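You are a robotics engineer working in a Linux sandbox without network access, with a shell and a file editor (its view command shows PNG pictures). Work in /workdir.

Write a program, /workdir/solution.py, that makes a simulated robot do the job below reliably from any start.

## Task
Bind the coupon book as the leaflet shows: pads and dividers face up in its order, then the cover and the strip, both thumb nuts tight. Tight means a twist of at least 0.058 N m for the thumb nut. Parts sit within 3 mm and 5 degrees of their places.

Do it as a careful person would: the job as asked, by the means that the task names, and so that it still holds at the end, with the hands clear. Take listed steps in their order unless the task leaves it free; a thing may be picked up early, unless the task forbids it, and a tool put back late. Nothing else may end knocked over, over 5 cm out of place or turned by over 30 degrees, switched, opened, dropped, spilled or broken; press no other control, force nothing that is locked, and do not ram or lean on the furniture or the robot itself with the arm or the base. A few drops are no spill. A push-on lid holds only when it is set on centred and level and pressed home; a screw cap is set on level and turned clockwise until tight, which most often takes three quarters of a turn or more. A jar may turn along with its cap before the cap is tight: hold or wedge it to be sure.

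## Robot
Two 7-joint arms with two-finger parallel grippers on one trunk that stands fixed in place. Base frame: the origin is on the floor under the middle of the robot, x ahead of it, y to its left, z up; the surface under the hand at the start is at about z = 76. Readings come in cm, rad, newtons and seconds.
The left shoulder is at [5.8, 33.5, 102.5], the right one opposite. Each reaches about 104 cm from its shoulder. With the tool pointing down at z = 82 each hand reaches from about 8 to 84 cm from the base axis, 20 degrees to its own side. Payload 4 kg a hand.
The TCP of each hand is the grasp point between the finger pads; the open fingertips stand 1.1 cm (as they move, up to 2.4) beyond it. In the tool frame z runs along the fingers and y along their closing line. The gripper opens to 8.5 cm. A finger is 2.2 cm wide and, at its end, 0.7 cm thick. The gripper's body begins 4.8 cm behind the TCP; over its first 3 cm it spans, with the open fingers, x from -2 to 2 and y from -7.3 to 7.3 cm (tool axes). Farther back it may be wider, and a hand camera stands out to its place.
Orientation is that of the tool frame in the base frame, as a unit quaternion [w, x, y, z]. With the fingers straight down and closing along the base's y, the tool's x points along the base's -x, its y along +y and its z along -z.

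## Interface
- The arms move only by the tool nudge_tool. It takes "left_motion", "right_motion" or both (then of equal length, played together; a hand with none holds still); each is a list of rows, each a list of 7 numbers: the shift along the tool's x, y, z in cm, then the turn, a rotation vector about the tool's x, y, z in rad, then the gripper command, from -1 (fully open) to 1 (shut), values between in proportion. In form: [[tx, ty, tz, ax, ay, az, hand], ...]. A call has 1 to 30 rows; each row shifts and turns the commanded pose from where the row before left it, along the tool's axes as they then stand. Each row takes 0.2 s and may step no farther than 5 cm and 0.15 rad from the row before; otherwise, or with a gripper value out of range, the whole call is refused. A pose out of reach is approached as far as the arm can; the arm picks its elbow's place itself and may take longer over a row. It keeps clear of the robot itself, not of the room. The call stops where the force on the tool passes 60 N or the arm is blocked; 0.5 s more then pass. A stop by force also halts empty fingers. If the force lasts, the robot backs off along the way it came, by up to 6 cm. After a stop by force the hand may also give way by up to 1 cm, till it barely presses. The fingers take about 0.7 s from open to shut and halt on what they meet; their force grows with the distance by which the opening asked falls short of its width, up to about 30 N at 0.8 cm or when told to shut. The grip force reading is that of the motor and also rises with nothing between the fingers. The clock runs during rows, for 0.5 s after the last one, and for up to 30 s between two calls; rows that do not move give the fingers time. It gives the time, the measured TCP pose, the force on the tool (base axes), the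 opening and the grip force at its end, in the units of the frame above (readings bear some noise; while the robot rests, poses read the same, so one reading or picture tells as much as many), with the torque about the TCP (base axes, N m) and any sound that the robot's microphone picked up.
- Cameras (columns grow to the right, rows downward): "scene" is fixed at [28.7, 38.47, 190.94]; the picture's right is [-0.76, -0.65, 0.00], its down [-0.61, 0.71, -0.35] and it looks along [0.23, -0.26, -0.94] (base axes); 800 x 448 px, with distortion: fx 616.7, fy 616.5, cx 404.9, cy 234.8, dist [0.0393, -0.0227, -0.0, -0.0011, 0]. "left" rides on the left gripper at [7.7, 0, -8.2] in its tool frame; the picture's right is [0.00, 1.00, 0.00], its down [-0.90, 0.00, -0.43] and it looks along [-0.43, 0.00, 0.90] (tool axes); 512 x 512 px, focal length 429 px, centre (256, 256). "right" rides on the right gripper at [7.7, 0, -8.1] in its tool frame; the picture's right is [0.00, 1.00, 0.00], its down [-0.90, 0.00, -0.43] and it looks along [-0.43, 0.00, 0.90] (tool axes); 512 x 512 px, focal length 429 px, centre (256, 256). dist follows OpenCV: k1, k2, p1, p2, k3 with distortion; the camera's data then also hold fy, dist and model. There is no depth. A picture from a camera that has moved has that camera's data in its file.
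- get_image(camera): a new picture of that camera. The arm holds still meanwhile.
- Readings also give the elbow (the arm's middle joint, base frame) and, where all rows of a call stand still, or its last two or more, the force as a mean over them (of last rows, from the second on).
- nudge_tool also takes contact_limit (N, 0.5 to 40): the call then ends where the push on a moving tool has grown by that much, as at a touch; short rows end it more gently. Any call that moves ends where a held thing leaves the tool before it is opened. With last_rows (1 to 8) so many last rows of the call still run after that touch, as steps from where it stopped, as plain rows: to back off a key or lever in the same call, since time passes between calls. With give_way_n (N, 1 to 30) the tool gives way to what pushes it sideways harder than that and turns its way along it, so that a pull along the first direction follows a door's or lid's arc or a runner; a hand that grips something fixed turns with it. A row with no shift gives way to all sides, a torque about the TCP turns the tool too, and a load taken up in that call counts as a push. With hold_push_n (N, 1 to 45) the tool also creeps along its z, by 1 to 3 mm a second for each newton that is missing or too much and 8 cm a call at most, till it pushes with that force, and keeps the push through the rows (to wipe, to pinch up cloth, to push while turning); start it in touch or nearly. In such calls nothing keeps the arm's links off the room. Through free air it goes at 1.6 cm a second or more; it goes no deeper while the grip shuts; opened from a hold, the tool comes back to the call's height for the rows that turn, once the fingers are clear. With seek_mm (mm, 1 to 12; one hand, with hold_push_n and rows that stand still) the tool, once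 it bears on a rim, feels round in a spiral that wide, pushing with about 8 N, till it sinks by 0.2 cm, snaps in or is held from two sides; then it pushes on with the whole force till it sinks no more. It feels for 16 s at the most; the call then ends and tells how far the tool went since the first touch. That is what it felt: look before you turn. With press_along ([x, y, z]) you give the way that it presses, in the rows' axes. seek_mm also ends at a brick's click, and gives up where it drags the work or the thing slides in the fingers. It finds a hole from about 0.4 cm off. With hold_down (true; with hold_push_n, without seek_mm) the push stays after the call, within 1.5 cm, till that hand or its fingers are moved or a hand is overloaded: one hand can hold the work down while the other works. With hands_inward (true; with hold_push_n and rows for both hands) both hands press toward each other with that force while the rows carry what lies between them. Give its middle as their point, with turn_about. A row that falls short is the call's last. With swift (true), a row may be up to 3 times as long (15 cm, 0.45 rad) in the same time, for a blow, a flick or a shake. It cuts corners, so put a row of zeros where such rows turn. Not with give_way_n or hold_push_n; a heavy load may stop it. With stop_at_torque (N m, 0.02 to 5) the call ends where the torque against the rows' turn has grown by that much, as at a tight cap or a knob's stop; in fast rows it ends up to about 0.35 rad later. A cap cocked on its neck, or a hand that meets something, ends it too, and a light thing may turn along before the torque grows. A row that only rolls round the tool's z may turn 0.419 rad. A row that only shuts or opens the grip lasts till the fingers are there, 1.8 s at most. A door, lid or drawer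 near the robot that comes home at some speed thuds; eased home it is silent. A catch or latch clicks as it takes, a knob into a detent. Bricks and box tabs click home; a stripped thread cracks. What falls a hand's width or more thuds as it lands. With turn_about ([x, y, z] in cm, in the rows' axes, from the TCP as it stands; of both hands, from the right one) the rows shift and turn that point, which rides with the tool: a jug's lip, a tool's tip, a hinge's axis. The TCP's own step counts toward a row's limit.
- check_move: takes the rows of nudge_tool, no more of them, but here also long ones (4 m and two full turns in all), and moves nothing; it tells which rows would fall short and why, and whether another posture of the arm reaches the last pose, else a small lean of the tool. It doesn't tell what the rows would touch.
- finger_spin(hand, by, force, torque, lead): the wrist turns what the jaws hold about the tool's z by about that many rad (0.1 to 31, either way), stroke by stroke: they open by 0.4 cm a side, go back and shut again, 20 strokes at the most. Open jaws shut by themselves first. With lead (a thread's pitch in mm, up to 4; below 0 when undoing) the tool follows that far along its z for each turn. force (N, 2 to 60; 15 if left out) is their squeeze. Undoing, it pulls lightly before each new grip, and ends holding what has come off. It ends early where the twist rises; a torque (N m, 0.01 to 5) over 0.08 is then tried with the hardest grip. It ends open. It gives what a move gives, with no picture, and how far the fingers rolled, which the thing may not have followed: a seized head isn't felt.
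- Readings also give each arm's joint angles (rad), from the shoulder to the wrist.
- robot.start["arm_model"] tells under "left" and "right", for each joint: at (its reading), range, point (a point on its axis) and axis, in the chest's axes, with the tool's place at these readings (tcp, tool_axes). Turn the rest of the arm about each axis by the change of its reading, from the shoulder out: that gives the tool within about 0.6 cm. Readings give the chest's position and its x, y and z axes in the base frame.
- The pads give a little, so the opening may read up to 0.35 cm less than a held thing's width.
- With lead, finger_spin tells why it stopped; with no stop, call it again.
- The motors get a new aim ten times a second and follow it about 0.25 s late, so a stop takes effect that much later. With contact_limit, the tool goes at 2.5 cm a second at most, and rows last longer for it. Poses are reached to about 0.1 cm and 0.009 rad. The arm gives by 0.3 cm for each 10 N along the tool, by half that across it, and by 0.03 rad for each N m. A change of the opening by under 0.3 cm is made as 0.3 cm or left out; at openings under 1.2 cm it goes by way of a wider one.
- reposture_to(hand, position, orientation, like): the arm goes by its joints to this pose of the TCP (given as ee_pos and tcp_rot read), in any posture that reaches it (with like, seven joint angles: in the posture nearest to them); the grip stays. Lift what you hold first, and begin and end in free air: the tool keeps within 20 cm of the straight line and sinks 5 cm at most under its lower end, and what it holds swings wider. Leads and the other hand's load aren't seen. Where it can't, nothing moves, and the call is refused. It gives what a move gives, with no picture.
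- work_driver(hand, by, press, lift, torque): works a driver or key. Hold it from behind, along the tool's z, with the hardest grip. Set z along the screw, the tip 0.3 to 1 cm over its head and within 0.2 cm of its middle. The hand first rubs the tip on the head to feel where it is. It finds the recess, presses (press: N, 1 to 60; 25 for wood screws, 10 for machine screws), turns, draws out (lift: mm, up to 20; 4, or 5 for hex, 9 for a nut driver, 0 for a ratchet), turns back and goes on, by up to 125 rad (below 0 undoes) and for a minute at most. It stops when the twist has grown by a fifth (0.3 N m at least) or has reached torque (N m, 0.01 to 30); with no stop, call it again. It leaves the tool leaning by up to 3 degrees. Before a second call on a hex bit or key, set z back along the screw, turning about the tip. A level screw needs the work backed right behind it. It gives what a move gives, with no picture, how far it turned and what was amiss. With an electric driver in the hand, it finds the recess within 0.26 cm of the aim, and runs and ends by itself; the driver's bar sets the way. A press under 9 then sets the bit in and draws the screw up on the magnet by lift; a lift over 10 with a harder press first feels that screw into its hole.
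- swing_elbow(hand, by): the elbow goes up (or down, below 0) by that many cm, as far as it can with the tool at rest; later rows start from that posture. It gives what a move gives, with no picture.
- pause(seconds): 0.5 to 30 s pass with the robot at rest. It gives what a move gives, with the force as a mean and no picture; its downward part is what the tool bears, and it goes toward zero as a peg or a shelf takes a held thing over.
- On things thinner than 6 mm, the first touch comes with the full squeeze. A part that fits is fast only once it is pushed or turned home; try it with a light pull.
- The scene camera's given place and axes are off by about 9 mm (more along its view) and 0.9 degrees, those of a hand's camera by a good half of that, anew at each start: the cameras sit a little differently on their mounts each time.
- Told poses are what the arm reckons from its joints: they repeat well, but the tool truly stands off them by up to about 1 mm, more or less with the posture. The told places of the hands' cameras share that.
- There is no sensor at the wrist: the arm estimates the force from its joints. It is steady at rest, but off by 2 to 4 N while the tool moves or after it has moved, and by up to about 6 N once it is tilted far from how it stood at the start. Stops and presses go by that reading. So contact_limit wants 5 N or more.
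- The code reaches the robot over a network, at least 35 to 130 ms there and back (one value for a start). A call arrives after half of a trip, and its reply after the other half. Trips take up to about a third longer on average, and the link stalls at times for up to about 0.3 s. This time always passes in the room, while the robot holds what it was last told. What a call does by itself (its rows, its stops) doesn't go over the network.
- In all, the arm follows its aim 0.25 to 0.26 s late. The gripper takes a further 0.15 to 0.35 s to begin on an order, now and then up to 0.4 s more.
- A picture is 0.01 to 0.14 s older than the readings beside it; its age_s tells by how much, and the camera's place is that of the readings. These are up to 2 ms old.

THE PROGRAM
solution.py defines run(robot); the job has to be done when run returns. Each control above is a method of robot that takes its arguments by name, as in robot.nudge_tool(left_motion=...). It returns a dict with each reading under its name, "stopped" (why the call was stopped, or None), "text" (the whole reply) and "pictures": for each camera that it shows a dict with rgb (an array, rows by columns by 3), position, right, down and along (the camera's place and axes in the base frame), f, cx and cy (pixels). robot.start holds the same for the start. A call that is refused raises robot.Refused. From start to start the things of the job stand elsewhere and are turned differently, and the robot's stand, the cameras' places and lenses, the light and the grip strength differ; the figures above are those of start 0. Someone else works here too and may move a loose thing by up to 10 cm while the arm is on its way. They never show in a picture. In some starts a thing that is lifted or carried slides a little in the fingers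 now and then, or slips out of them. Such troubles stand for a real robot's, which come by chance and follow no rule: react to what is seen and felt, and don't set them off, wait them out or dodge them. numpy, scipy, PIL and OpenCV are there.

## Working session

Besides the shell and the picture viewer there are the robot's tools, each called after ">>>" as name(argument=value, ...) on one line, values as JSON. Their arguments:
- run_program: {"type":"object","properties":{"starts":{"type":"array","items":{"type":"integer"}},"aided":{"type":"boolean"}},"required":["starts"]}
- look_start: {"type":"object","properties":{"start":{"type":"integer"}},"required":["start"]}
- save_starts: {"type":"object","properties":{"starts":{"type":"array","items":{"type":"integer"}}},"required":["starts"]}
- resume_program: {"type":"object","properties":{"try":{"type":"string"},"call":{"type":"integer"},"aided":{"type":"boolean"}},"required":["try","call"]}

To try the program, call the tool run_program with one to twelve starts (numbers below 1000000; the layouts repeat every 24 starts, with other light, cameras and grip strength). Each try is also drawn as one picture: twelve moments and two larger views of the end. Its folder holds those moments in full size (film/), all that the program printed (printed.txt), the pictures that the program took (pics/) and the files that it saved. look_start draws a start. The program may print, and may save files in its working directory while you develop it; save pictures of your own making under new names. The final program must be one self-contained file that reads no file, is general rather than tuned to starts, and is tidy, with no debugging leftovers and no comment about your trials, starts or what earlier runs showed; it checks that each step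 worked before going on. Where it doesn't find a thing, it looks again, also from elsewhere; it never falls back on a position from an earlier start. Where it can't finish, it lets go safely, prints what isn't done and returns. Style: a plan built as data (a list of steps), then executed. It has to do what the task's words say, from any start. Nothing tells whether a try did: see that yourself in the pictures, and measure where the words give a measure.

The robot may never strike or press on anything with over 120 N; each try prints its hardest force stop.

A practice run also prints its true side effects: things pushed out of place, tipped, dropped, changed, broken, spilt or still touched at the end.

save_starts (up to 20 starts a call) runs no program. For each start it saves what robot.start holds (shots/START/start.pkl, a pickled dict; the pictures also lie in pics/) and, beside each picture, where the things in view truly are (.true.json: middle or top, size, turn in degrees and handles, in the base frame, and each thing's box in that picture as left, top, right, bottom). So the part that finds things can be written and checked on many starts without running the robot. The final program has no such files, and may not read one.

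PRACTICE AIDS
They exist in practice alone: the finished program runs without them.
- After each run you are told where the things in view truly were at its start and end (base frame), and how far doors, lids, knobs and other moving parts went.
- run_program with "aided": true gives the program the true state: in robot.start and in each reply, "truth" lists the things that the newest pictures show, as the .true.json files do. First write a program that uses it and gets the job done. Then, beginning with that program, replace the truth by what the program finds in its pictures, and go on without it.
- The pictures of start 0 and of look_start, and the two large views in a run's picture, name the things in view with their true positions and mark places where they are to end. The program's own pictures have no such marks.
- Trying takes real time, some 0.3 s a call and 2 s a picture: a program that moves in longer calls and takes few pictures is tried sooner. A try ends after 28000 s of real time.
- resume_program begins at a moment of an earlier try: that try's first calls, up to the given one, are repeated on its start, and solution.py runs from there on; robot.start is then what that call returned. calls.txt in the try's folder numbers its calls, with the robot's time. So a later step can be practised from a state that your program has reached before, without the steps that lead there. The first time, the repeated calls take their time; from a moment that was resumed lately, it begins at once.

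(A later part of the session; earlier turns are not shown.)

```bash
cd /workdir; for s in 16 8; do echo "#### $s"; awk '/^== tighten/{f=1} f' runs/031_start$s/dev.txt | grep -E "==|stroke|twists|pressed|after|While|fell|book" | cut -c1-190 | awk '/stroke/{n++; if(n%4!=1 && $0 !~ /nut 4\.[0-4]/) next} {print}' | head -75; done
```

```text
#### 16
== tightening the left thumb nut t 431.4
   book True support 0.77 sight 0.94 moved [0.03 0.  ] -0.03  vs truth [-0.07 -0.03 -0.  ] yaw -0.4 tilt 0.0/0
   twists mean 0.033 sd 0.071 0.1 [46.48, 45.21, 89.79] [-0.6, -1.1, -0.6] real 1876
   pressed right [42.65, 34.24, 82.27] [-2.1, -7.7, 18.5]
   book True support 0.76 sight 0.98 moved [-0.1   0.04] 0.11  vs truth [-0.07  0.   -0.  ] yaw -0.3 tilt 0.0/0
   stroke -84 [46.57, 45.57, 83.84] [-0.8  0.7 -0.8  1.9  0.7  0.9  0.9] nut 4.96 18.7 M 0.04 17.2 [42.75, 34.41, 82.26] t 490.2 real 2114
   stroke -84 [46.7, 45.68, 83.88] [-0.9  0.7 -0.9  1.9  0.7  0.9  0.8] nut 4.81 16.2 M -0.12 18.0 [42.84, 34.48, 82.31] t 515.4 real 2675
   stroke -84 [46.63, 45.63, 83.91] [-0.9  0.8 -0.9  1.9  0.8  0.9  0.8] nut 4.67 18.7 M -0.09 18.9 [42.85, 34.49, 82.31] t 542.6 real 3293
   stroke -84 [46.58, 45.63, 83.87] [-0.9  0.8 -0.9  1.9  0.8  0.9  0.8] nut 4.52 18.9 M -0.02 18.5 [42.89, 34.52, 82.34] t 569.0 real 3849
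   stroke -84 [46.69, 45.61, 83.9] [-0.9  0.8 -0.9  1.9  0.8  0.9  0.8] nut 4.48 19.0 M -0.04 18.7 [42.89, 34.49, 82.35] t 575.9 real 4004
   stroke -84 [46.83, 45.59, 83.93] [-0.9  0.8 -0.9  1.9  0.8  0.9  0.8] nut 4.44 19.5 M 0.17 18.6 [42.86, 34.51, 82.36] t 582.2 real 4141
   stroke 83 [46.63, 45.42, 83.83] [ 0.4  0.8  1.1  1.9 -0.9  1.  -0.6] nut 4.44 20.1 M 0.02 18.5 [42.82, 34.62, 82.35] t 587.4 real 4252
   fell short left (np.float64(0.6934358614144808), np.float64(0.9787030307943065)) [-0.2  0.5  0.2  1.9 -0.2  0.7  1.6]
   twists mean 0.053 sd 0.086 18.0 [46.99, 45.99, 84.12] [0.1, -5.6, 18.1] real 4491
   fell short left (np.float64(0.7463913182774801), np.float64(1.0983368847428165)) [ 0.5  1.   1.4  1.9 -1.1  1.3 -0.5]
   stroke 83 [46.64, 45.38, 83.87] [ 0.5  1.   1.4  1.9 -1.1  1.3 -0.5] nut 4.44 18.6 M 0.08 17.5 [42.78, 34.61, 82.37] t 604.2 real 4562
   twists mean 0.051 sd 0.080 18.5 [46.91, 45.58, 83.93] [0.2, -4.7, 18.2] real 4692
   stroke 84 [46.65, 45.36, 83.84] [ 0.5  1.   1.4  1.9 -1.1  1.3 -0.4] nut 4.44 15.5 M 0.05 17.3 [42.76, 34.6, 82.39] t 619.3 real 4791
   twists mean 0.062 sd 0.083 15.8 [46.83, 45.48, 83.88] [0.6, -4.8, 17.5] real 4990
   stroke 83 [46.66, 45.43, 83.83] [ 0.5  1.   1.4  1.9 -1.1  1.3 -0.4] nut 4.44 19.8 M 0.11 17.1 [42.78, 34.59, 82.36] t 635.0 real 5108
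   twists mean 0.069 sd 0.070 19.7 [46.85, 45.6, 83.87] [0.1, -5.1, 17.9] real 5301
   stroke 83 [46.67, 45.34, 83.81] [ 0.5  1.   1.5  1.9 -1.1  1.3 -0.4] nut 4.44 16.1 M 0.15 17.1 [42.76, 34.61, 82.36] t 650.2 real 5392
   twists mean 0.009 sd 0.081 15.6 [46.75, 45.45, 83.88] [0.0, -5.5, 18.5] real 5568
While tightening the left thumb nut: the thumb nut doesn't get tight.
   fell short right (np.float64(1.9015257032183313), np.float64(1.683681335982942)) [ 1.1  1.1  0.3  1.7 -2.7  1.   1.2]
   book False support 0.41 sight 0.94 moved [0. 0.] -0.00  vs truth [ 0.04 -0.3  -0.  ] yaw 1.7 tilt 0.0/0
While tightening the left thumb nut: the book is not where it was.
   book True support 0.90 sight 1.00 moved [-0.05  0.28] -1.95  vs truth [-0.02 -0.02 -0.  ] yaw -0.3 tilt 0.0/0
   book True support 0.80 sight 0.94 moved [0.03 0.04] -0.06  vs truth [ 0.01  0.02 -0.  ] yaw -0.3 tilt 0.0/0
   twists mean 0.028 sd 0.053 0.2 [46.94, 45.3, 89.76] [0.7, 1.1, 0.2] real 5853
   pressed right [42.51, 34.63, 82.36] [-3.5, -5.9, 17.8]
   book True support 0.74 sight 0.98 moved [-0.15  0.03] -0.05  vs truth [-0.05  0.05  0.  ] yaw -0.4 tilt 0.0/0
   stroke 84 [47.05, 45.39, 83.77] [ 0.5  0.9  1.3  1.9 -1.   1.2 -0.5] nut 4.44 17.8 M 0.06 17.9 [42.6, 34.81, 82.37] t 754.8 real 6055
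   twists mean 0.094 sd 0.102 17.8 [47.42, 45.81, 83.92] [-1.7, -4.5, 18.0] real 6234
   fell short left (np.float64(0.6164414002969058), np.float64(0.45855344051884417)) [-0.1  0.5  0.3  1.9 -0.2  0.8  1.7]
   fell short right (np.float64(1.7281203661782403), np.float64(1.4031162592945208)) [ 1.1  1.1  0.3  1.7 -2.7  1.   1.2]
   after [([47.8, 45.2, 81.7], -6.0, 0), ([46.9, 37.2, 82.2], -48.0, 0), ([45.6, 41.4, 79.3], -97.0, 0)]
== tightening the right thumb nut t 777.9
   book True support 0.81 sight 0.98 moved [-0.05  0.54] -4.17  vs truth [-0.07 -0.02  0.  ] yaw 0.4 tilt 0.0/0
   twists mean 0.006 sd 0.057 0.0 [46.71, 37.34, 89.72] [0.5, 2.2, -2.6] real 6471
   pressed right [41.4, 35.14, 82.37] [-4.5, -2.6, 17.3]
   book True support 0.80 sight 0.67 moved [-0.14  0.11] -0.48  vs truth [-0.1  0.   0. ] yaw -0.0 tilt 0.0/0
   stroke -84 [47.07, 37.51, 83.75] [-0.6  0.7 -0.8  1.9  0.7  0.8  0.9] nut 4.85 16.4 M -0.05 17.6 [41.45, 35.38, 82.34] t 869.7 real 7083
   stroke -83 [47.09, 37.44, 83.77] [-0.6  0.7 -0.8  1.9  0.7  0.8  0.9] nut 4.70 19.4 M 0.02 18.3 [41.44, 35.4, 82.32] t 893.8 real 7512
   stroke -84 [47.09, 37.49, 83.78] [-0.6  0.7 -0.8  1.9  0.7  0.8  0.9] nut 4.55 19.2 M -0.1 18.1 [41.46, 35.39, 82.32] t 918.6 real 7958
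   stroke -83 [47.09, 37.48, 83.77] [-0.6  0.7 -0.8  1.9  0.7  0.8  0.8] nut 4.48 19.8 M -0.09 18.5 [41.45, 35.39, 82.32] t 930.7 real 8145
   stroke -84 [47.12, 37.49, 83.79] [-0.7  0.7 -0.8  1.9  0.7  0.8  0.9] nut 4.44 19.6 M -0.07 18.0 [41.48, 35.39, 82.3] t 936.8 real 8265
   stroke 84 [47.13, 37.44, 83.81] [ 0.7  0.8  1.2  2.  -0.9  1.1 -0.5] nut 4.44 18.5 M -0.02 17.5 [41.5, 35.4, 82.3] t 940.9 real 8320
   twists mean -0.028 sd 0.061 19.1 [47.07, 37.46, 83.76] [-1.7, 1.3, 17.8] real 8494
   stroke 84 [47.1, 37.41, 83.78] [ 0.7  0.9  1.3  2.  -1.   1.2 -0.5] nut 4.44 19.4 M 0.04 17.6 [41.48, 35.42, 82.27] t 955.4 real 8559
   twists mean 0.028 sd 0.081 18.6 [47.07, 37.52, 83.72] [-1.3, 2.1, 17.1] real 8736
   stroke 84 [47.12, 37.45, 83.76] [ 0.7  1.   1.5  2.  -1.1  1.3 -0.4] nut 4.44 15.9 M 0.08 17.1 [41.5, 35.45, 82.24] t 970.7 real 8805
   twists mean 0.051 sd 0.078 15.4 [47.07, 37.52, 83.73] [-1.5, 1.8, 17.3] real 8973
   stroke 84 [47.09, 37.47, 83.76] [ 0.7  1.1  1.5  2.  -1.1  1.3 -0.4] nut 4.44 19.5 M -0.05 17.5 [41.51, 35.46, 82.25] t 985.1 real 9052
   twists mean 0.046 sd 0.077 18.6 [47.09, 37.46, 83.7] [-1.8, 1.3, 17.6] real 9265
   stroke 84 [47.14, 37.41, 83.83] [ 0.7  1.1  1.6  2.  -1.2  1.4 -0.4] nut 4.44 19.4 M -0.09 17.9 [41.5, 35.48, 82.24] t 1000.0 real 9328
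   twists mean 0.027 sd 0.064 19.4 [47.09, 37.47, 83.72] [-2.3, 0.5, 18.2] real 9476
While tightening the right thumb nut: the thumb nut doesn't get tight.
   fell short right (np.float64(1.9740567367732853), np.float64(1.8406360629819538)) [ 1.3  1.1 -0.   1.6  2.3  0.9 -1.2]
   book True support 0.84 sight 0.99 moved [0.21 0.66] -6.51  vs truth [-0.11  0.01  0.  ] yaw 0.5 tilt 0.0/0
   twists mean -0.041 sd 0.036 0.0 [46.96, 37.39, 89.78] [0.6, 0.7, -0.8] real 9642
   pressed right [41.26, 35.56, 82.27] [-3.5, -5.5, 17.7]
   book True support 0.76 sight 0.64 moved [-0.01  0.05] -0.44  vs truth [-0.   -0.01  0.  ] yaw 0.0 tilt 0.0/0
   stroke 83 [47.26, 36.92, 83.77] [ 0.7  0.9  1.3  1.9 -1.   1.1 -0.5] nut 4.44 19.5 M -0.06 17.0 [41.37, 35.76, 82.27] t 1071.6 real 9841
   twists mean -0.009 sd 0.076 19.1 [47.26, 37.0, 83.74] [-1.6, -0.7, 17.2] real 10038
   stroke 84 [47.34, 36.99, 83.83] [ 0.7  1.   1.5  1.9 -1.1  1.3 -0.4] nut 4.44 15.8 M 0.0 17.2 [41.37, 35.83, 82.27] t 1086.4 real 10110
   twists mean 0.012 sd 0.088 15.8 [47.24, 37.01, 83.72] [-2.0, 0.3, 17.9] real 10287
   stroke 84 [47.3, 37.0, 83.81] [ 0.7  1.1  1.5  1.9 -1.1  1.3 -0.4] nut 4.44 19.3 M -0.11 18.1 [41.33, 35.94, 82.27] t 1100.7 real 10373
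   twists mean 0.064 sd 0.043 19.6 [47.24, 37.0, 83.71] [-1.2, 2.1, 18.1] real 10530
   fell short right (np.float64(1.9973983077994333), np.float64(1.7563042124103172)) [ 1.4  1.1  0.   1.5  2.1  0.9 -1.1]
   after [([50.2, 44.0, 81.7], -21.0, 0), ([47.3, 36.6, 81.7], 119.0, 0), ([47.0, 41.0, 79.3], -111.0, 0)]
The coupon book is bound.
#### 8
== tightening the left thumb nut t 456.6
   book True support 0.85 sight 0.96 moved [0.01 0.06] 0.13  vs truth [ 0.06  0.06 -0.  ] yaw -0.4 tilt 0.0/0
   twists mean -0.106 sd 0.044 0.1 [46.25, 44.95, 89.62] [0.0, 2.0, 0.5] real 1971
   pressed right [42.49, 34.05, 82.21] [-2.0, -4.8, 17.5]
   book True support 0.71 sight 0.95 moved [-0.08 -0.03] 0.18  vs truth [-0.02  0.03 -0.  ] yaw -0.2 tilt 0.0/0
   stroke -84 [46.31, 45.28, 83.72] [-0.9  0.8 -1.   1.9  0.8  1.   0.7] nut 4.96 26.1 M -0.09 17.8 [42.6, 34.17, 82.23] t 510.7 real 2170
   stroke -84 [46.33, 45.35, 83.84] [-0.9  0.8 -1.   1.9  0.8  1.   0.7] nut 4.81 31.2 M -0.21 19.2 [42.64, 34.23, 82.25] t 535.5 real 2658
   stroke -84 [46.29, 45.36, 83.85] [-0.9  0.8 -1.   1.9  0.9  1.   0.7] nut 4.67 25.0 M -0.25 19.6 [42.66, 34.26, 82.25] t 562.0 real 3207
   stroke -84 [46.34, 45.32, 83.84] [-0.9  0.8 -1.   1.9  0.8  1.   0.7] nut 4.52 26.3 M -0.02 18.4 [42.67, 34.28, 82.28] t 589.4 real 3772
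   stroke -84 [46.39, 45.39, 83.83] [-0.9  0.8 -1.   1.9  0.9  1.   0.7] nut 4.48 26.5 M -0.1 18.2 [42.68, 34.28, 82.29] t 595.8 real 3925
   stroke -83 [46.54, 45.33, 83.93] [-0.9  0.8 -1.   1.9  0.9  1.   0.7] nut 4.44 30.0 M -0.1 18.5 [42.62, 34.25, 82.3] t 602.1 real 4068
   stroke 84 [46.43, 45.05, 83.83] [ 0.3  0.7  1.   1.9 -0.8  0.9 -0.7] nut 4.44 26.8 M -0.05 17.5 [42.62, 34.36, 82.32] t 607.2 real 4162
   twists mean -0.069 sd 0.061 26.6 [46.71, 45.45, 83.91] [0.0, -3.0, 18.2] real 4357
   stroke 83 [46.35, 45.2, 83.81] [ 0.5  1.   1.4  1.9 -1.1  1.2 -0.5] nut 4.44 26.2 M -0.04 17.9 [42.55, 34.4, 82.31] t 622.3 real 4466
   twists mean -0.055 sd 0.063 25.9 [46.61, 45.4, 83.87] [-0.2, -2.9, 18.6] real 4598
   stroke 84 [46.35, 45.15, 83.81] [ 0.5  1.   1.4  1.9 -1.1  1.3 -0.4] nut 4.44 26.7 M -0.17 17.7 [42.55, 34.39, 82.32] t 637.3 real 4663
   twists mean -0.078 sd 0.093 25.7 [46.64, 45.38, 83.81] [0.1, -2.7, 18.6] real 4847
   stroke 83 [46.49, 45.09, 83.78] [ 0.5  1.1  1.5  1.9 -1.1  1.4 -0.4] nut 4.44 26.9 M -0.23 17.6 [42.58, 34.38, 82.31] t 653.0 real 4949
   twists mean -0.089 sd 0.050 25.8 [46.56, 45.29, 83.81] [0.1, -2.4, 18.4] real 5164
   stroke 84 [46.36, 45.1, 83.8] [ 0.5  1.   1.5  1.9 -1.1  1.3 -0.4] nut 4.44 26.1 M 0.07 17.7 [42.56, 34.4, 82.31] t 668.5 real 5268
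   twists mean -0.053 sd 0.051 26.6 [46.63, 45.34, 83.85] [-0.3, -2.4, 18.6] real 5453
While tightening the left thumb nut: the thumb nut doesn't get tight.
   fell short right (np.float64(1.9131649170941758), np.float64(1.7301060048874708)) [ 1.1  1.1  0.2  1.7 -2.6  1.   1.2]
   book False support 0.32 sight 0.96 moved [0. 0.] -0.00  vs truth [-0.   -0.38 -0.  ] yaw 3.8 tilt 0.0/0
While tightening the left thumb nut: the book is not where it was.
   book True support 0.84 sight 1.00 moved [0.03 0.39] -3.65  vs truth [-0.    0.02  0.  ] yaw 0.1 tilt 0.0/0
   book True support 0.78 sight 0.96 moved [-0.02  0.02] -0.21  vs truth [-0.02  0.04  0.  ] yaw -0.1 tilt 0.0/0
   twists mean -0.131 sd 0.038 0.0 [46.93, 44.96, 89.74] [1.3, 1.1, 0.7] real 5674
   pressed right [42.51, 34.37, 82.33] [-1.2, -4.5, 17.3]
   book True support 0.72 sight 0.98 moved [-0.17  0.05] -0.10  vs truth [ 0.01 -0.    0.  ] yaw -0.2 tilt 0.0/0
   stroke 83 [47.03, 45.1, 83.73] [ 0.5  0.9  1.3  1.9 -1.   1.1 -0.5] nut 4.44 27.5 M -0.16 17.5 [42.6, 34.54, 82.31] t 767.8 real 5850
   twists mean -0.077 sd 0.082 27.2 [47.4, 45.47, 83.94] [-0.9, -4.9, 18.5] real 6031
   stroke 84 [47.19, 45.21, 83.85] [ 0.5  0.9  1.3  1.9 -0.9  1.1 -0.6] nut 4.44 26.6 M -0.19 17.3 [42.55, 34.64, 82.31] t 783.1 real 6110
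   twists mean -0.084 sd 0.068 25.6 [47.41, 45.5, 83.91] [-1.4, -4.8, 18.4] real 6298
   stroke 84 [47.16, 45.2, 83.81] [ 0.5  0.9  1.3  1.9 -1.   1.2 -0.5] nut 4.44 26.2 M -0.14 17.3 [42.51, 34.64, 82.31] t 799.7 real 6377
   twists mean -0.096 sd 0.065 26.4 [47.42, 45.45, 83.93] [-1.3, -4.9, 18.3] real 6556
   stroke 84 [47.15, 45.2, 83.8] [ 0.5  1.   1.4  1.9 -1.   1.2 -0.5] nut 4.44 26.7 M -0.13 18.2 [42.54, 34.67, 82.31] t 814.8 real 6655
   twists mean -0.060 sd 0.071 25.8 [47.43, 45.51, 84.02] [-2.7, -6.2, 19.7] real 6829
   fell short left (np.float64(0.656353563256886), np.float64(1.0377917265960157)) [-0.1  0.5  0.3  1.9 -0.2  0.8  1.7]
   fell short right (np.float64(1.9375499993548362), np.float64(1.8592669249970937)) [ 1.2  1.1  0.3  1.7 -2.8  1.   1.2]
   after [([46.6, 36.7, 82.2], -74.0, 0), ([47.7, 44.6, 81.7], 178.0, 0), ([45.4, 40.9, 79.3], -98.0, 0)]
== tightening the right thumb nut t 837.7
   book False support 0.26 sight 0.90 moved [0. 0.] -0.00  vs truth [-0.23 -0.44  0.  ] yaw 4.8 tilt 0.0/0
While tightening the right thumb nut: the book is not where it was.
   book True support 0.87 sight 1.00 moved [0.23 0.47] -4.76  vs truth [-0.03  0.04  0.  ] yaw 0.1 tilt 0.0/0
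   book True support 0.72 sight 0.87 moved [0.05 0.  ] 0.20  vs truth [ 0.02  0.05 -0.  ] yaw 0.3 tilt 0.0/0
   twists mean -0.152 sd 0.079 0.1 [46.68, 36.73, 89.74] [1.1, 0.2, -0.6] real 7134
   pressed right [40.93, 34.69, 82.31] [-2.2, -4.3, 17.7]
   book True support 0.73 sight 0.78 moved [-0.19  0.07] -0.40  vs truth [-0.06  0.03  0.  ] yaw -0.1 tilt 0.0/0
   stroke -84 [46.83, 37.02, 83.7] [-0.6  0.6 -0.7  1.9  0.6  0.8  0.9] nut 4.96 32.7 M -0.07 17.4 [41.02, 34.82, 82.29] t 944.2 real 7342
   stroke -84 [46.81, 36.97, 83.72] [-0.6  0.6 -0.7  1.9  0.6  0.8  0.9] nut 4.81 25.2 M -0.1 18.0 [40.99, 34.88, 82.3] t 969.1 real 7781
   stroke -84 [46.83, 36.91, 83.74] [-0.6  0.6 -0.7  1.9  0.6  0.8  0.9] nut 4.67 25.5 M -0.15 17.3 [40.99, 34.92, 82.29] t 993.8 real 8185
   stroke -84 [46.79, 36.93, 83.68] [-0.6  0.7 -0.7  1.9  0.6  0.8  0.9] nut 4.52 26.7 M -0.12 17.4 [40.96, 34.93, 82.29] t 1018.1 real 8594
   stroke -83 [46.81, 36.89, 83.72] [-0.6  0.6 -0.7  1.9  0.6  0.8  0.9] nut 4.48 32.0 M -0.08 17.2 [40.98, 34.93, 82.29] t 1024.5 real 8689
   stroke -84 [46.81, 36.95, 83.7] [-0.6  0.7 -0.7  1.9  0.6  0.8  0.9] nut 4.44 31.1 M 0.01 17.1 [40.99, 34.93, 82.26] t 1030.8 real 8786
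   stroke 83 [46.84, 36.87, 83.75] [ 0.7  0.9  1.3  2.  -1.   1.1 -0.5] nut 4.44 27.4 M -0.2 18.2 [41.0, 34.95, 82.25] t 1035.0 real 8849
   twists mean -0.102 sd 0.054 27.3 [46.82, 36.88, 83.73] [-0.9, -0.4, 17.7] real 9023
   stroke 84 [46.87, 36.85, 83.76] [ 0.7  1.   1.5  2.  -1.1  1.3 -0.4] nut 4.44 32.0 M -0.17 17.7 [40.99, 34.97, 82.22] t 1049.2 real 9094
   twists mean 0.017 sd 0.060 30.9 [46.84, 36.89, 83.68] [-1.0, -0.7, 17.9] real 9263
   fell short right (np.float64(1.767851803743746), np.float64(1.3311984757848256)) [ 1.3  1.1 -0.1  1.6  2.3  0.9 -1.2]
   after [([47.0, 36.4, 81.7], 127.0, 0), ([49.2, 44.1, 81.7], 170.0, 0), ([46.3, 40.8, 79.3], -106.0, 0)]
The coupon book is bound.
```

```bash
cd /workdir; cat src/y_run.py; sed -n '/def wrench_pose/,$p' src/f_plan.py; cat runs/031_start16/printed.txt | tail -20; ls runs/031_start16
```

```text
# ---------------------------------------------------------------- the plan

@dataclass(frozen=True)
class Step:
    what: str
    action: str
    arguments: tuple = ()
    attempts: int = 10


PLAN = [
    Step("finding the parts", "survey", attempts=3),
    Step("calibrating the other camera", "calibrate", attempts=3),
    *[Step(f"laying the {part.name} on the posts", "lay", (part,)) for part in LAYERS],
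    *[Step(f"setting on the {name} thumb nut", "set_nut", (side,)) for side, name in SIDES.items()],
    *[Step(f"tightening the {name} thumb nut", "tighten", (side,), 4) for side, name in SIDES.items()],
]


def perform(binder, step):
    """Does a step, anew after each trouble; tells whether it was done."""
    for _ in range(step.attempts):
        try:
            getattr(binder, step.action)(*step.arguments)
            return True
        except Trouble as trouble:
            print(f"While {step.what}: {trouble}.")
            binder.clear_hands()
    return False


def run(robot):
    binder, left = Binder(robot), list(PLAN)
    try:
        while left and perform(binder, left[0]):
            left.pop(0)
    finally:
        binder.withdraw()
        print("Not done: " + "; ".join(step.what for step in left) + "." if left else "The coupon book is bound.")
    def wrench_pose(self, arm, side, winding):
        """The upright tool round the nut on a post, its fingertips just over the strip."""
        height = stack_height(self.desk.stacked) + 0.25 + fingertip(2 * NUT_RADIUS)
        position = self.desk.post(side, height)[:3, 3]
        return shift(*position) @ turn("z", bearing(position - arm.shoulder) + winding) @ FLIP

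    def stroke_ends(self, arm, side):
        """The windings from and to which the hand can turn a nut without nearing what stands behind the board."""
        windings = np.arange(126, -127, -6)
        tools = [self.wrench_pose(arm, side, winding) for winding in windings]
        free = clearance(tools, hand_points(NUT_OPENING), self.desk.backdrop()) > 1
        longest = max((windings[run[free[run]]] for run in np.split(np.arange(len(free)), np.flatnonzero(~free))), key=len)
        if len(longest) < 10:
            raise Trouble("the hand has no room to turn")
        half = min(STROKE, np.ptp(longest)) / 2
        middle = np.clip(0, longest[-1] + half, longest[0] - half)
        return middle + half, middle - half

    def pressing_poses(self, side):
        """For a nut: the arm that turns it, and poses in which the other one holds the book down, the roomiest first."""
        desk, top = self.desk, stack_height(self.desk.stacked[:-1])
        boxes, points = desk.obstacles(), hand_points(0)
        swept = {arm: [solid for winding in np.linspace(*self.stroke_ends(arm, side), 13)
                       for solid in hand_boxes(self.wrench_pose(arm, side, winding), NUT_OPENING)]
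                 for arm in self.rig.arms if arm.calibrated and arm.reaches(self.wrench_pose(arm, side, 0), 0.1, 12)}

        def rate(turner, spot, azimuth, tilt, camera):
            holder, wrench = self.rig.other(turner), self.wrench_pose(turner, side, 0)
            orientation = turn("z", azimuth) @ turn("y", tilt) @ turn("z", camera) @ FLIP
            heel = apply(orientation, (0, 0, fingertip(0)) + np.array([0, 0.7, 0]) * -np.sign(orientation[2, 1]))
            tool = desk.book @ shift(*np.array([*spot, top + 0.4]) - heel) @ orientation
            if not (holder.reaches(tool, 1) and holder.reaches(shift(z=5) @ tool, 1) and clearance([tool], points, boxes)[0] > 0.05):
                return []
            hands_apart = distances(apply(tool, points), swept[turner]).min()
            arms_apart = np.linalg.norm(holder.skeleton(tool)[:, None] - turner.skeleton(wrench), axis=2).min() - 13
            cost = (10 / max(hands_apart, 0.1) + 30 / max(arms_apart, 0.1) + 0.5 * max(2 - turner.reach_to_spare(wrench), 0)
                    + 0.05 * max(50 - holder.wrist_bend(tool), 0) + 0.02 * max(abs(holder.winding(tool)) - 90, 0))
            return [(cost + 0.1 * max(tilt - 63, 0), (turner, tool))] if hands_apart > 0.4 else []

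        spots = [(-5 * side, -1.6), (-2 * side, -2.0), (0, -2.1), (1.2 * side, -2.1), (5.5 * side, -2.2)]
        options = product(swept, spots, range(0, 360, 15), (45, 55, 63, 70), (90, -90))
        return cheapest_first([(0, option) for option in options], rate)
While tightening the left thumb nut: the thumb nut doesn't get tight.
While tightening the left thumb nut: the book is not where it was.
While tightening the right thumb nut: the thumb nut doesn't get tight.
The coupon book is bound.
calls.txt
dev.txt
film
film.png
log.pkl
pics
printed.txt
solution.py
```

```bash
cd /workdir; cat tmp/x_nut.py; cat tmp/x_short.py; tail -45 runs/014_start14/solution.py | cut -c1-220; head -12 runs/014_start14/calls.txt | cut -c1-150; wc -l runs/014_start14/calls.txt; ls -d runs/01[0-9]* | tr '\n' ' '; nproc
```

```text
rng = np.random.default_rng(int(time.time() * 1000) % 100000)
_nut_fits = nut_fits
def nut_fits(ground, views):
    fits = _nut_fits(ground, views)
    near = [t for t in DEV["truth"] if "nut" in t["name"] and np.linalg.norm(ground[:2, 3] - t["centre"][:2]) < 1.5]
    if not near: return fits
    q = round(near[0]["tilt"] / 90)
    who = traceback.extract_stack()[-2].name
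    if who == "pick_nut": print("   classes", q, near[0]["centre"], near[0]["tilt"], ["%.2f" % surest(f for f in fits if quarter_turns(f.pose) == k).support for k in range(3)])
    fits = [f for f in fits if quarter_turns(f.pose) == q]
    if q == 1 and who == "pick_nut":
        same = [f for f in fits if gap(f.pose, ground @ NUT_RESTS[1])[1] < 90]
        print("   direction same %.2f other %.2f" % (surest(same).support, surest(f for f in fits if not any(f is g for g in same)).support), "heading %.0f" % heading(footing(surest(same).pose)))
        fits = same
    return fits
def topple(self, side, grasp):
    self.lift(grasp, 4, "nut")
    for _ in range(40):
        ground = self.desk.board @ shift(rng.uniform(-9, 9), rng.uniform(-7, -1.5)) @ turn("z", rng.uniform(0, 360))
        tool = ground @ shift(z=1.6) @ turn("y", 66) @ turn("z", 180) @ FLIP @ shift(z=-2.3)
        if grasp.arm.reaches(tool, 2) and clearance([tool], hand_points(3.1), self.desk.obstacles())[0] > 0.3 and self.pilot.go(grasp.arm, tool): break
    self.let_go(grasp); DEV["wrong"] = rng.random() < 0.5
    raise Trouble("toppled")
Binder.cap = topple
_search_nut = Scout.search_nut
def search_nut(self):
    _search_nut(self)
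    if DEV.pop("wrong", False):
        self.desk.nuts = [footing(n) @ turn("z", 180) @ NUT_RESTS[1] if quarter_turns(n) == 1 else n for n in self.desk.nuts]; print("   WRONG WAY")
    print("   found", [(footing(n)[:3, 3], quarter_turns(n), round(heading(footing(n)))) for n in self.desk.nuts], [(t["centre"], t["tilt"]) for t in DEV["truth"] if "nut" in t["name"]])
Scout.search_nut = search_nut
def _pnd(r, self, g):
    self.pilot.look(g.arm); print("   put down", quarter_turns(g.source), "->", quarter_turns(g.berth), footing(g.berth)[:3, 3], round(heading(footing(g.berth))), "tool", (g.source @ g.hold)[2, 2].round(2), [(t["centre"], t["tilt"]) for t in DEV["truth"] if "nut" in t["name"]])
spy(Binder, "put_nut_down", _pnd)
PLAN = PLAN[:2] + [Step("nut games", "set_nut", (1,), 40)]
DEV["limit"] = 1700
_say = say
def say(*a):
    if "toppled" not in str(a[0]) and "out of real" not in str(a): _say(*a)

class Enough(Exception): pass
_stroke, _tighten = Binder.stroke, Binder.tighten
def stroke(self, arm, side, *a):
    _stroke(self, arm, side, *a); DEV["turner"] = arm; raise Enough()
def tighten(self, side):
    try: _tighten(self, side)
    except Enough: self.clear_hands(); self.pilot.rest(DEV["turner"])
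Binder.stroke, Binder.tighten, Binder.twists = stroke, tighten, lambda self, arm, degrees, count: [0 * arm.follow(arm.rolled(degrees, 23.9))]
DEV["limit"] = 3600
        q,Q=s.pose(h)
        e='' if p is None else f"err {q-p} rot {np.degrees(Rot.from_matrix(Q@R.T).as_rotvec()).round(2)}"
        print(what,h[0],q,e,'F',s.last[h+'_wrist_force'],'M',s.last[h+'_moment'],'w',s.last[h+'_width'],s.last[h+'_grip_force'],'stop',s.last['stopped'],'q',np.round(s.last[h+'_joint angles'],2),s.last.get('sound',''),'t
        ex=[k for k in s.last if not k.startswith(('left_','right_','chest','left joints','right joints')) and k not in('stopped','text','time_s','truth','pictures')]
        if ex: print('   EXTRA',{k:s.last[k] for k in ex})
    def move(s,h,p,R,grip=None,step=4.0,still=0,**k):
        p=np.array(p,float)
        rows=s.rows(h,p,R,grip,step)+[[0]*6+[float(s.grip[h])]]*still
        for i in range(0,len(rows),30):
            s.last=s.r.nudge_tool(**{h+'_motion':rows[i:i+30]},**k)
            if s.last['stopped']: break
        s.rep(h,'move',p,R)
        return s.last
    def hand(s,h,w,n=1):
        s.grip[h]=G(w); s.last=s.r.nudge_tool(**{h+'_motion':[[0]*6+[G(w)]]*n}); s.rep(h,f'hand {w}')
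    def pic(s,h,tag=''):
        r=s.r.get_image(camera=h)
        s.log.append((tag,h,r,s.last)); pickle.dump(s.log,open('log.pkl','wb'))
        s.truth={t['name']:t for t in r.get('truth',[])}
        return r
def frame(yaw_deg):
    a=np.radians(yaw_deg); return np.array([[np.cos(a),-np.sin(a),0],[np.sin(a),np.cos(a),0],[0,0,1]])
def tool(B,az,tilt=0,roll=0):
    """camera side (tool x) toward azimuth az in the board frame; tilt leans the wrist toward the camera side"""
    R=frame(az)@np.diag([1,-1,-1.])
    return B@R@Rot.from_euler('x',roll,degrees=True).as_matrix()@Rot.from_euler('y',-tilt,degrees=True).as_matrix()
def tr(x,h,tag):
    r=x.pic(h,tag); print('   TRUTH',[(t['name'],t['centre'],t['yaw'],t['tilt'],t['foot_top_z']) for t in r['truth'] if ('nut' in t['name'] and t['centre'][2]>79) or 'back' in t['name']])
def rp(x,h,what):
    L=x.last; print(what,L[h+'_ee_pos'],'F',L[h+'_wrist_force'],L['right_wrist_force'],'w',L[h+'_width'],L[h+'_grip_force'],'q7',L[h+'_joint angles'][6],'yaw',round(np.degrees(np.arctan2(*x.pose(h)[1][1::-1,0])),1),L['st
def run(robot):
    x=X(robot); h='left'; g=G(.8); go=G(2.4)
    a=np.radians(62); d=np.array([.49,.87,0]); z=d*np.sin(a)-[0,0,np.cos(a)]; z/=np.linalg.norm(z)
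    xx=np.array([.87,-.49,0]); xx/=np.linalg.norm(xx); xx=-xx; R=np.c_[xx,np.cross(z,xx),z]
    q=Rot.from_matrix(R).as_quat()[[3,0,1,2]]
    P=np.array([43.3,36.0,81.0+.6])-z*2.45
    x.last=robot.nudge_tool(right_motion=[[0]*6+[1]]); x.grip['right']=1
    x.last=robot.reposture_to(hand='right',position=list(P+[-8,-14,12]),orientation=list(q)); rp(x,'right','repost')
    x.move('right',P+[0,0,.5],R,step=2)
    x.last=robot.nudge_tool(right_motion=[[0]*6+[1]]*12,hold_push_n=10,hold_down=True,press_along=list(R.T@[0,0,-1])); rp(x,'right','hold'); tr(x,h,'hold')
    for by,tq in [(6.3,.07),(6.3,.07),(5,.07),(3,.02),(3,.03),(3,.045),(3,.06),(3,.075),(3,.1),(3,.13),(3,.17),(3,.22),(3,.3),(3,.45)]:
        try: x.last=robot.finger_spin(hand=h,by=by,force=15,lead=1,torque=tq)
        except robot.Refused as e: print('REF',e); x.last=robot.pause(seconds=.5)
        rp(x,h,f'spin {by} {tq}'); tr(x,h,'spin')
    robot.get_image(camera='scene')
1 3.6 s nudge_tool
2 6.5 s nudge_tool
3 9.3 s nudge_tool
4 10.2 s nudge_tool
5 11.8 s nudge_tool
6 13.6 s nudge_tool
7 14.5 s nudge_tool
8 15.7 s nudge_tool
9 17.7 s nudge_tool
10 17.7 s get_image
11 19.1 s nudge_tool
12 20.7 s nudge_tool
205 runs/014_start14/calls.txt
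runs/010_start14 runs/011_start14 runs/012_start14 runs/013_start14 runs/014_start14 runs/015_start14 runs/016_start14 runs/017_start0 runs/017_start1 runs/017_start10 runs/017_start11 runs/017_start13 runs/017_start16 runs/017_start18 runs/017_start2 runs/017_start27 runs/017_start3 runs/017_start6 runs/017_start8 runs/018_start1 runs/018_start10 runs/018_start18 runs/018_start2 runs/018_start6 runs/018_start8 runs/019_start1 runs/019_start10 runs/019_start18 runs/019_start6 2
```

```bash
cd /workdir; for s in 5 22 9 0 4 13 18 19 21; do echo "#### $s"; awk '/^== tighten/{f=1} f' runs/031_start$s/dev.txt | grep -E "==|twists|after|While" | sed -e 's/real.*//' -e 's/twists mean//' | cut -c1-120 ; done
```

```text
#### 5
== tightening the left thumb nut t 579.0
    0.008 sd 0.063 0.0 [71.43, 13.5, 89.73] [1.8, -0.6, 1.7] 
    0.123 sd 0.096 24.8 [71.52, 13.54, 83.84] [-1.4, -0.4, 18.0] 
   after [([71.6, 13.3, 81.7], -119.0, 0), ([65.9, 7.7, 82.2], -143.0, 0), ([67.5, 11.8, 79.3], -135.0, 0)]
== tightening the right thumb nut t 769.4
    0.007 sd 0.052 0.1 [65.77, 7.66, 89.69] [1.7, 1.5, 0.7] 
    0.132 sd 0.100 31.4 [65.87, 7.86, 83.82] [3.5, -1.8, 18.4] 
   after [([71.8, 13.4, 81.7], -120.0, 0), ([66.0, 8.0, 81.7], -136.0, 0), ([67.7, 12.0, 79.3], -137.0, 0)]
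#### 22
== tightening the left thumb nut t 491.4
    0.091 sd 0.079 0.0 [51.53, 40.06, 89.72] [2.6, -1.1, 1.3] 
    0.214 sd 0.111 23.9 [52.07, 40.8, 84.01] [0.6, -8.5, 19.3] 
   after [([52.4, 39.9, 81.7], -111.0, 0), ([51.8, 31.9, 82.2], 140.0, 0), ([50.3, 36.0, 79.3], -95.0, 0)]
== tightening the right thumb nut t 659.3
    0.150 sd 0.077 0.0 [51.58, 32.06, 89.66] [2.4, -3.0, -0.7] 
    0.201 sd 0.054 24.9 [51.96, 32.03, 83.78] [-0.9, -2.0, 17.4] 
    0.248 sd 0.080 30.0 [52.01, 32.0, 83.83] [-1.4, -1.9, 17.8] 
   after [([54.3, 39.1, 81.7], -122.0, 0), ([52.2, 31.4, 81.7], -20.0, 0), ([51.5, 35.7, 79.3], -105.0, 0)]
#### 9
== tightening the left thumb nut t 437.0
    0.053 sd 0.097 0.1 [46.47, 40.09, 89.7] [-0.6, 3.5, 1.5] 
    0.187 sd 0.073 32.8 [46.9, 40.32, 83.81] [-1.0, 0.2, 18.2] 
   after [([47.1, 40.0, 81.7], -169.0, 0), ([46.6, 32.0, 82.2], 53.0, 0), ([45.1, 36.1, 79.3], -93.0, 0)]
== tightening the right thumb nut t 611.4
    0.093 sd 0.087 0.0 [46.44, 32.03, 89.63] [-3.1, 2.2, -0.5] 
    0.117 sd 0.108 26.9 [46.81, 32.17, 83.73] [-6.3, 2.0, 18.3] 
    0.153 sd 0.083 32.1 [46.88, 32.2, 83.83] [-4.5, 2.6, 17.3] 
   after [([48.5, 39.6, 81.7], -177.0, 0), ([47.0, 31.7, 81.7], -124.0, 0), ([46.0, 36.0, 79.3], -101.0, 0)]
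#### 0
== tightening the left thumb nut t 430.4
    0.035 sd 0.087 0.0 [68.36, 2.76, 89.8] [5.5, -0.2, -0.5] 
    0.145 sd 0.095 26.8 [68.45, 2.85, 83.74] [5.0, 2.2, 17.6] 
   after [([62.6, -2.9, 82.2], -38.0, 0), ([68.4, 2.7, 81.7], -106.0, 0), ([64.3, 1.2, 79.3], -136.0, 0)]
== tightening the right thumb nut t 630.2
    -0.168 sd 0.100 0.1 [62.64, -2.79, 89.74] [3.5, -2.9, -1.5] 
    -0.099 sd 0.111 25.5 [62.58, -2.95, 83.8] [3.8, -2.9, 18.0] 
   after [([62.5, -2.9, 81.7], 37.0, 0), ([68.5, 2.5, 81.7], -107.0, 0), ([64.3, 1.1, 79.3], -138.0, 0)]
#### 4
== tightening the left thumb nut t 534.5
    -0.071 sd 0.048 0.1 [68.25, -4.51, 89.63] [-2.8, 1.0, 2.2] 
    0.058 sd 0.071 29.1 [68.17, -4.43, 83.82] [-3.3, 2.9, 18.4] 
   after [([62.6, -10.2, 82.2], -122.0, 0), ([68.3, -4.6, 81.7], 143.0, 0), ([64.2, -6.2, 79.3], -136.0, 0)]
== tightening the right thumb nut t 727.8
    -0.083 sd 0.050 0.2 [62.47, -10.11, 89.79] [-0.3, 2.8, 3.8] 
    0.008 sd 0.063 29.1 [62.48, -10.48, 83.82] [1.1, 1.7, 18.0] 
   after [([62.2, -10.0, 81.7], -102.0, 0), ([68.2, -4.8, 81.7], 143.0, 0), ([64.0, -6.1, 79.3], -139.0, 0)]
#### 13
== tightening the left thumb nut t 443.6
    -0.103 sd 0.077 0.2 [46.36, 40.11, 89.8] [5.1, 0.7, 1.1] 
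    -0.111 sd 0.113 24.3 [46.78, 40.4, 83.84] [2.6, -1.9, 18.8] 
    -0.033 sd 0.092 23.9 [46.68, 40.36, 83.79] [3.2, -1.4, 18.7] 
   after [([46.8, 40.2, 81.7], -178.0, 0), ([46.5, 32.2, 82.2], 135.0, 0), ([44.8, 36.2, 79.3], -92.0, 0)]
== tightening the right thumb nut t 632.4
    -0.081 sd 0.077 0.0 [46.39, 32.19, 89.78] [3.1, 0.6, 0.8] 
    -0.062 sd 0.105 19.8 [46.6, 32.27, 83.75] [1.2, -1.2, 17.7] 
    -0.048 sd 0.073 23.3 [46.67, 32.28, 83.75] [1.2, -1.7, 17.6] 
    -0.043 sd 0.058 23.8 [46.66, 32.26, 83.72] [1.7, -0.7, 17.8] 
    -0.096 sd 0.058 23.5 [46.67, 32.31, 83.71] [1.5, 0.0, 18.3] 
    -0.078 sd 0.097 24.7 [46.67, 32.31, 83.76] [1.9, 0.9, 18.0] 
While tightening the right thumb nut: the thumb nut doesn't get tight.
While tightening the right thumb nut: the book is not where it was.
    -0.141 sd 0.077 0.0 [46.78, 31.91, 89.66] [4.0, -0.4, 0.1] 
    -0.093 sd 0.083 22.8 [47.05, 32.05, 83.82] [2.3, -0.4, 17.1] 
    -0.044 sd 0.093 23.7 [47.04, 32.02, 83.84] [2.5, 0.4, 17.7] 
   after [([49.6, 39.4, 81.7], 167.0, 0), ([47.1, 31.8, 81.7], -55.0, 0), ([46.6, 36.1, 79.3], -108.0, 0)]
#### 18
== tightening the left thumb nut t 466.6
    -0.039 sd 0.117 0.0 [51.3, 40.17, 89.68] [0.7, 0.8, -1.4] 
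    -0.002 sd 0.109 23.0 [51.73, 40.63, 83.96] [-1.5, -6.8, 18.4] 
    -0.017 sd 0.072 22.2 [51.68, 40.58, 83.91] [-1.5, -7.4, 18.2] 
    -0.038 sd 0.109 22.7 [51.76, 40.58, 83.91] [-1.9, -4.6, 18.0] 
    -0.029 sd 0.085 22.2 [51.61, 40.52, 83.86] [-2.5, -4.8, 18.2] 
    -0.007 sd 0.079 22.4 [51.61, 40.48, 83.76] [-2.5, -4.8, 18.8] 
While tightening the left thumb nut: the thumb nut doesn't get tight.
    -0.062 sd 0.091 0.0 [51.47, 40.35, 89.69] [1.5, -2.4, -3.5] 
    0.002 sd 0.077 19.6 [52.16, 41.11, 84.12] [-0.9, -6.4, 18.4] 
   after [([51.8, 32.1, 82.2], -70.0, 0), ([52.8, 40.0, 81.7], -13.0, 0), ([50.5, 36.3, 79.3], -98.0, 0)]
== tightening the right thumb nut t 787.6
    -0.082 sd 0.106 0.1 [51.56, 32.28, 89.73] [0.4, -1.4, -1.7] 
While tightening the right thumb nut: the book is not where it was.
    -0.081 sd 0.072 0.1 [52.04, 32.27, 89.75] [1.8, -0.5, -0.3] 
While tightening the right thumb nut: the book is not where it was.
    -0.060 sd 0.083 0.1 [52.17, 32.41, 89.75] [0.3, -1.5, -1.5] 
    0.023 sd 0.094 27.0 [52.28, 32.58, 83.78] [-1.8, -2.0, 17.0] 
   after [([52.4, 32.6, 81.7], 158.0, 0), ([53.7, 40.5, 81.7], -14.0, 0), ([51.2, 36.8, 79.3], -99.0, 0)]
#### 19
== tightening the left thumb nut t 441.6
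    0.009 sd 0.087 0.1 [70.83, 6.65, 89.71] [1.2, 0.6, -0.6] 
    0.086 sd 0.067 21.3 [72.06, 6.32, 83.81] [-1.3, -2.2, 19.2] 
   after [([71.9, 6.0, 81.7], -141.0, 0), ([66.2, 0.5, 82.2], -91.0, 0), ([67.8, 4.5, 79.3], -136.0, 0)]
== tightening the right thumb nut t 651.2
    -0.066 sd 0.061 0.0 [66.2, 0.52, 89.58] [2.6, 0.9, 4.4] 
    -0.023 sd 0.060 21.7 [66.19, 0.35, 83.8] [3.1, 2.6, 17.6] 
    -0.018 sd 0.075 25.2 [66.09, 0.45, 83.79] [3.0, 2.6, 17.6] 
    0.012 sd 0.062 25.6 [66.11, 0.39, 83.8] [3.0, 2.3, 17.5] 
   after [([72.0, 5.9, 81.7], -143.0, 0), ([65.9, 0.6, 81.7], -90.0, 0), ([67.8, 4.6, 79.3], -139.0, 0)]
#### 21
== tightening the left thumb nut t 443.8
    -0.011 sd 0.049 0.1 [71.0, 7.0, 89.8] [-2.3, 0.7, 4.3] 
    0.034 sd 0.075 24.9 [71.84, 6.63, 83.8] [-2.7, 0.1, 18.2] 
    0.056 sd 0.060 24.7 [71.81, 6.62, 83.79] [-2.6, 0.0, 18.3] 
   after [([71.7, 6.4, 81.7], 35.0, 0), ([66.1, 0.7, 82.2], -103.0, 0), ([67.6, 4.8, 79.3], -134.0, 0)]
== tightening the right thumb nut t 668.1
    -0.073 sd 0.063 0.0 [66.29, 0.73, 89.71] [-0.4, -2.0, 0.7] 
    -0.063 sd 0.064 25.2 [66.18, 0.59, 83.78] [-0.3, -1.4, 17.9] 
    -0.061 sd 0.073 25.1 [66.14, 0.54, 83.78] [0.0, -1.5, 18.1] 
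    -0.018 sd 0.069 24.7 [66.16, 0.61, 83.8] [0.1, -1.6, 17.9] 
    -0.030 sd 0.064 24.6 [66.11, 0.55, 83.78] [-0.2, -1.4, 18.2] 
    -0.004 sd 0.087 24.7 [66.11, 0.59, 83.78] [0.3, -1.6, 18.0] 
   after [([71.8, 6.2, 81.7], 34.0, 0), ([66.0, 0.7, 81.7], -22.0, 0), ([67.7, 4.8, 79.3], -136.0, 0)]
```

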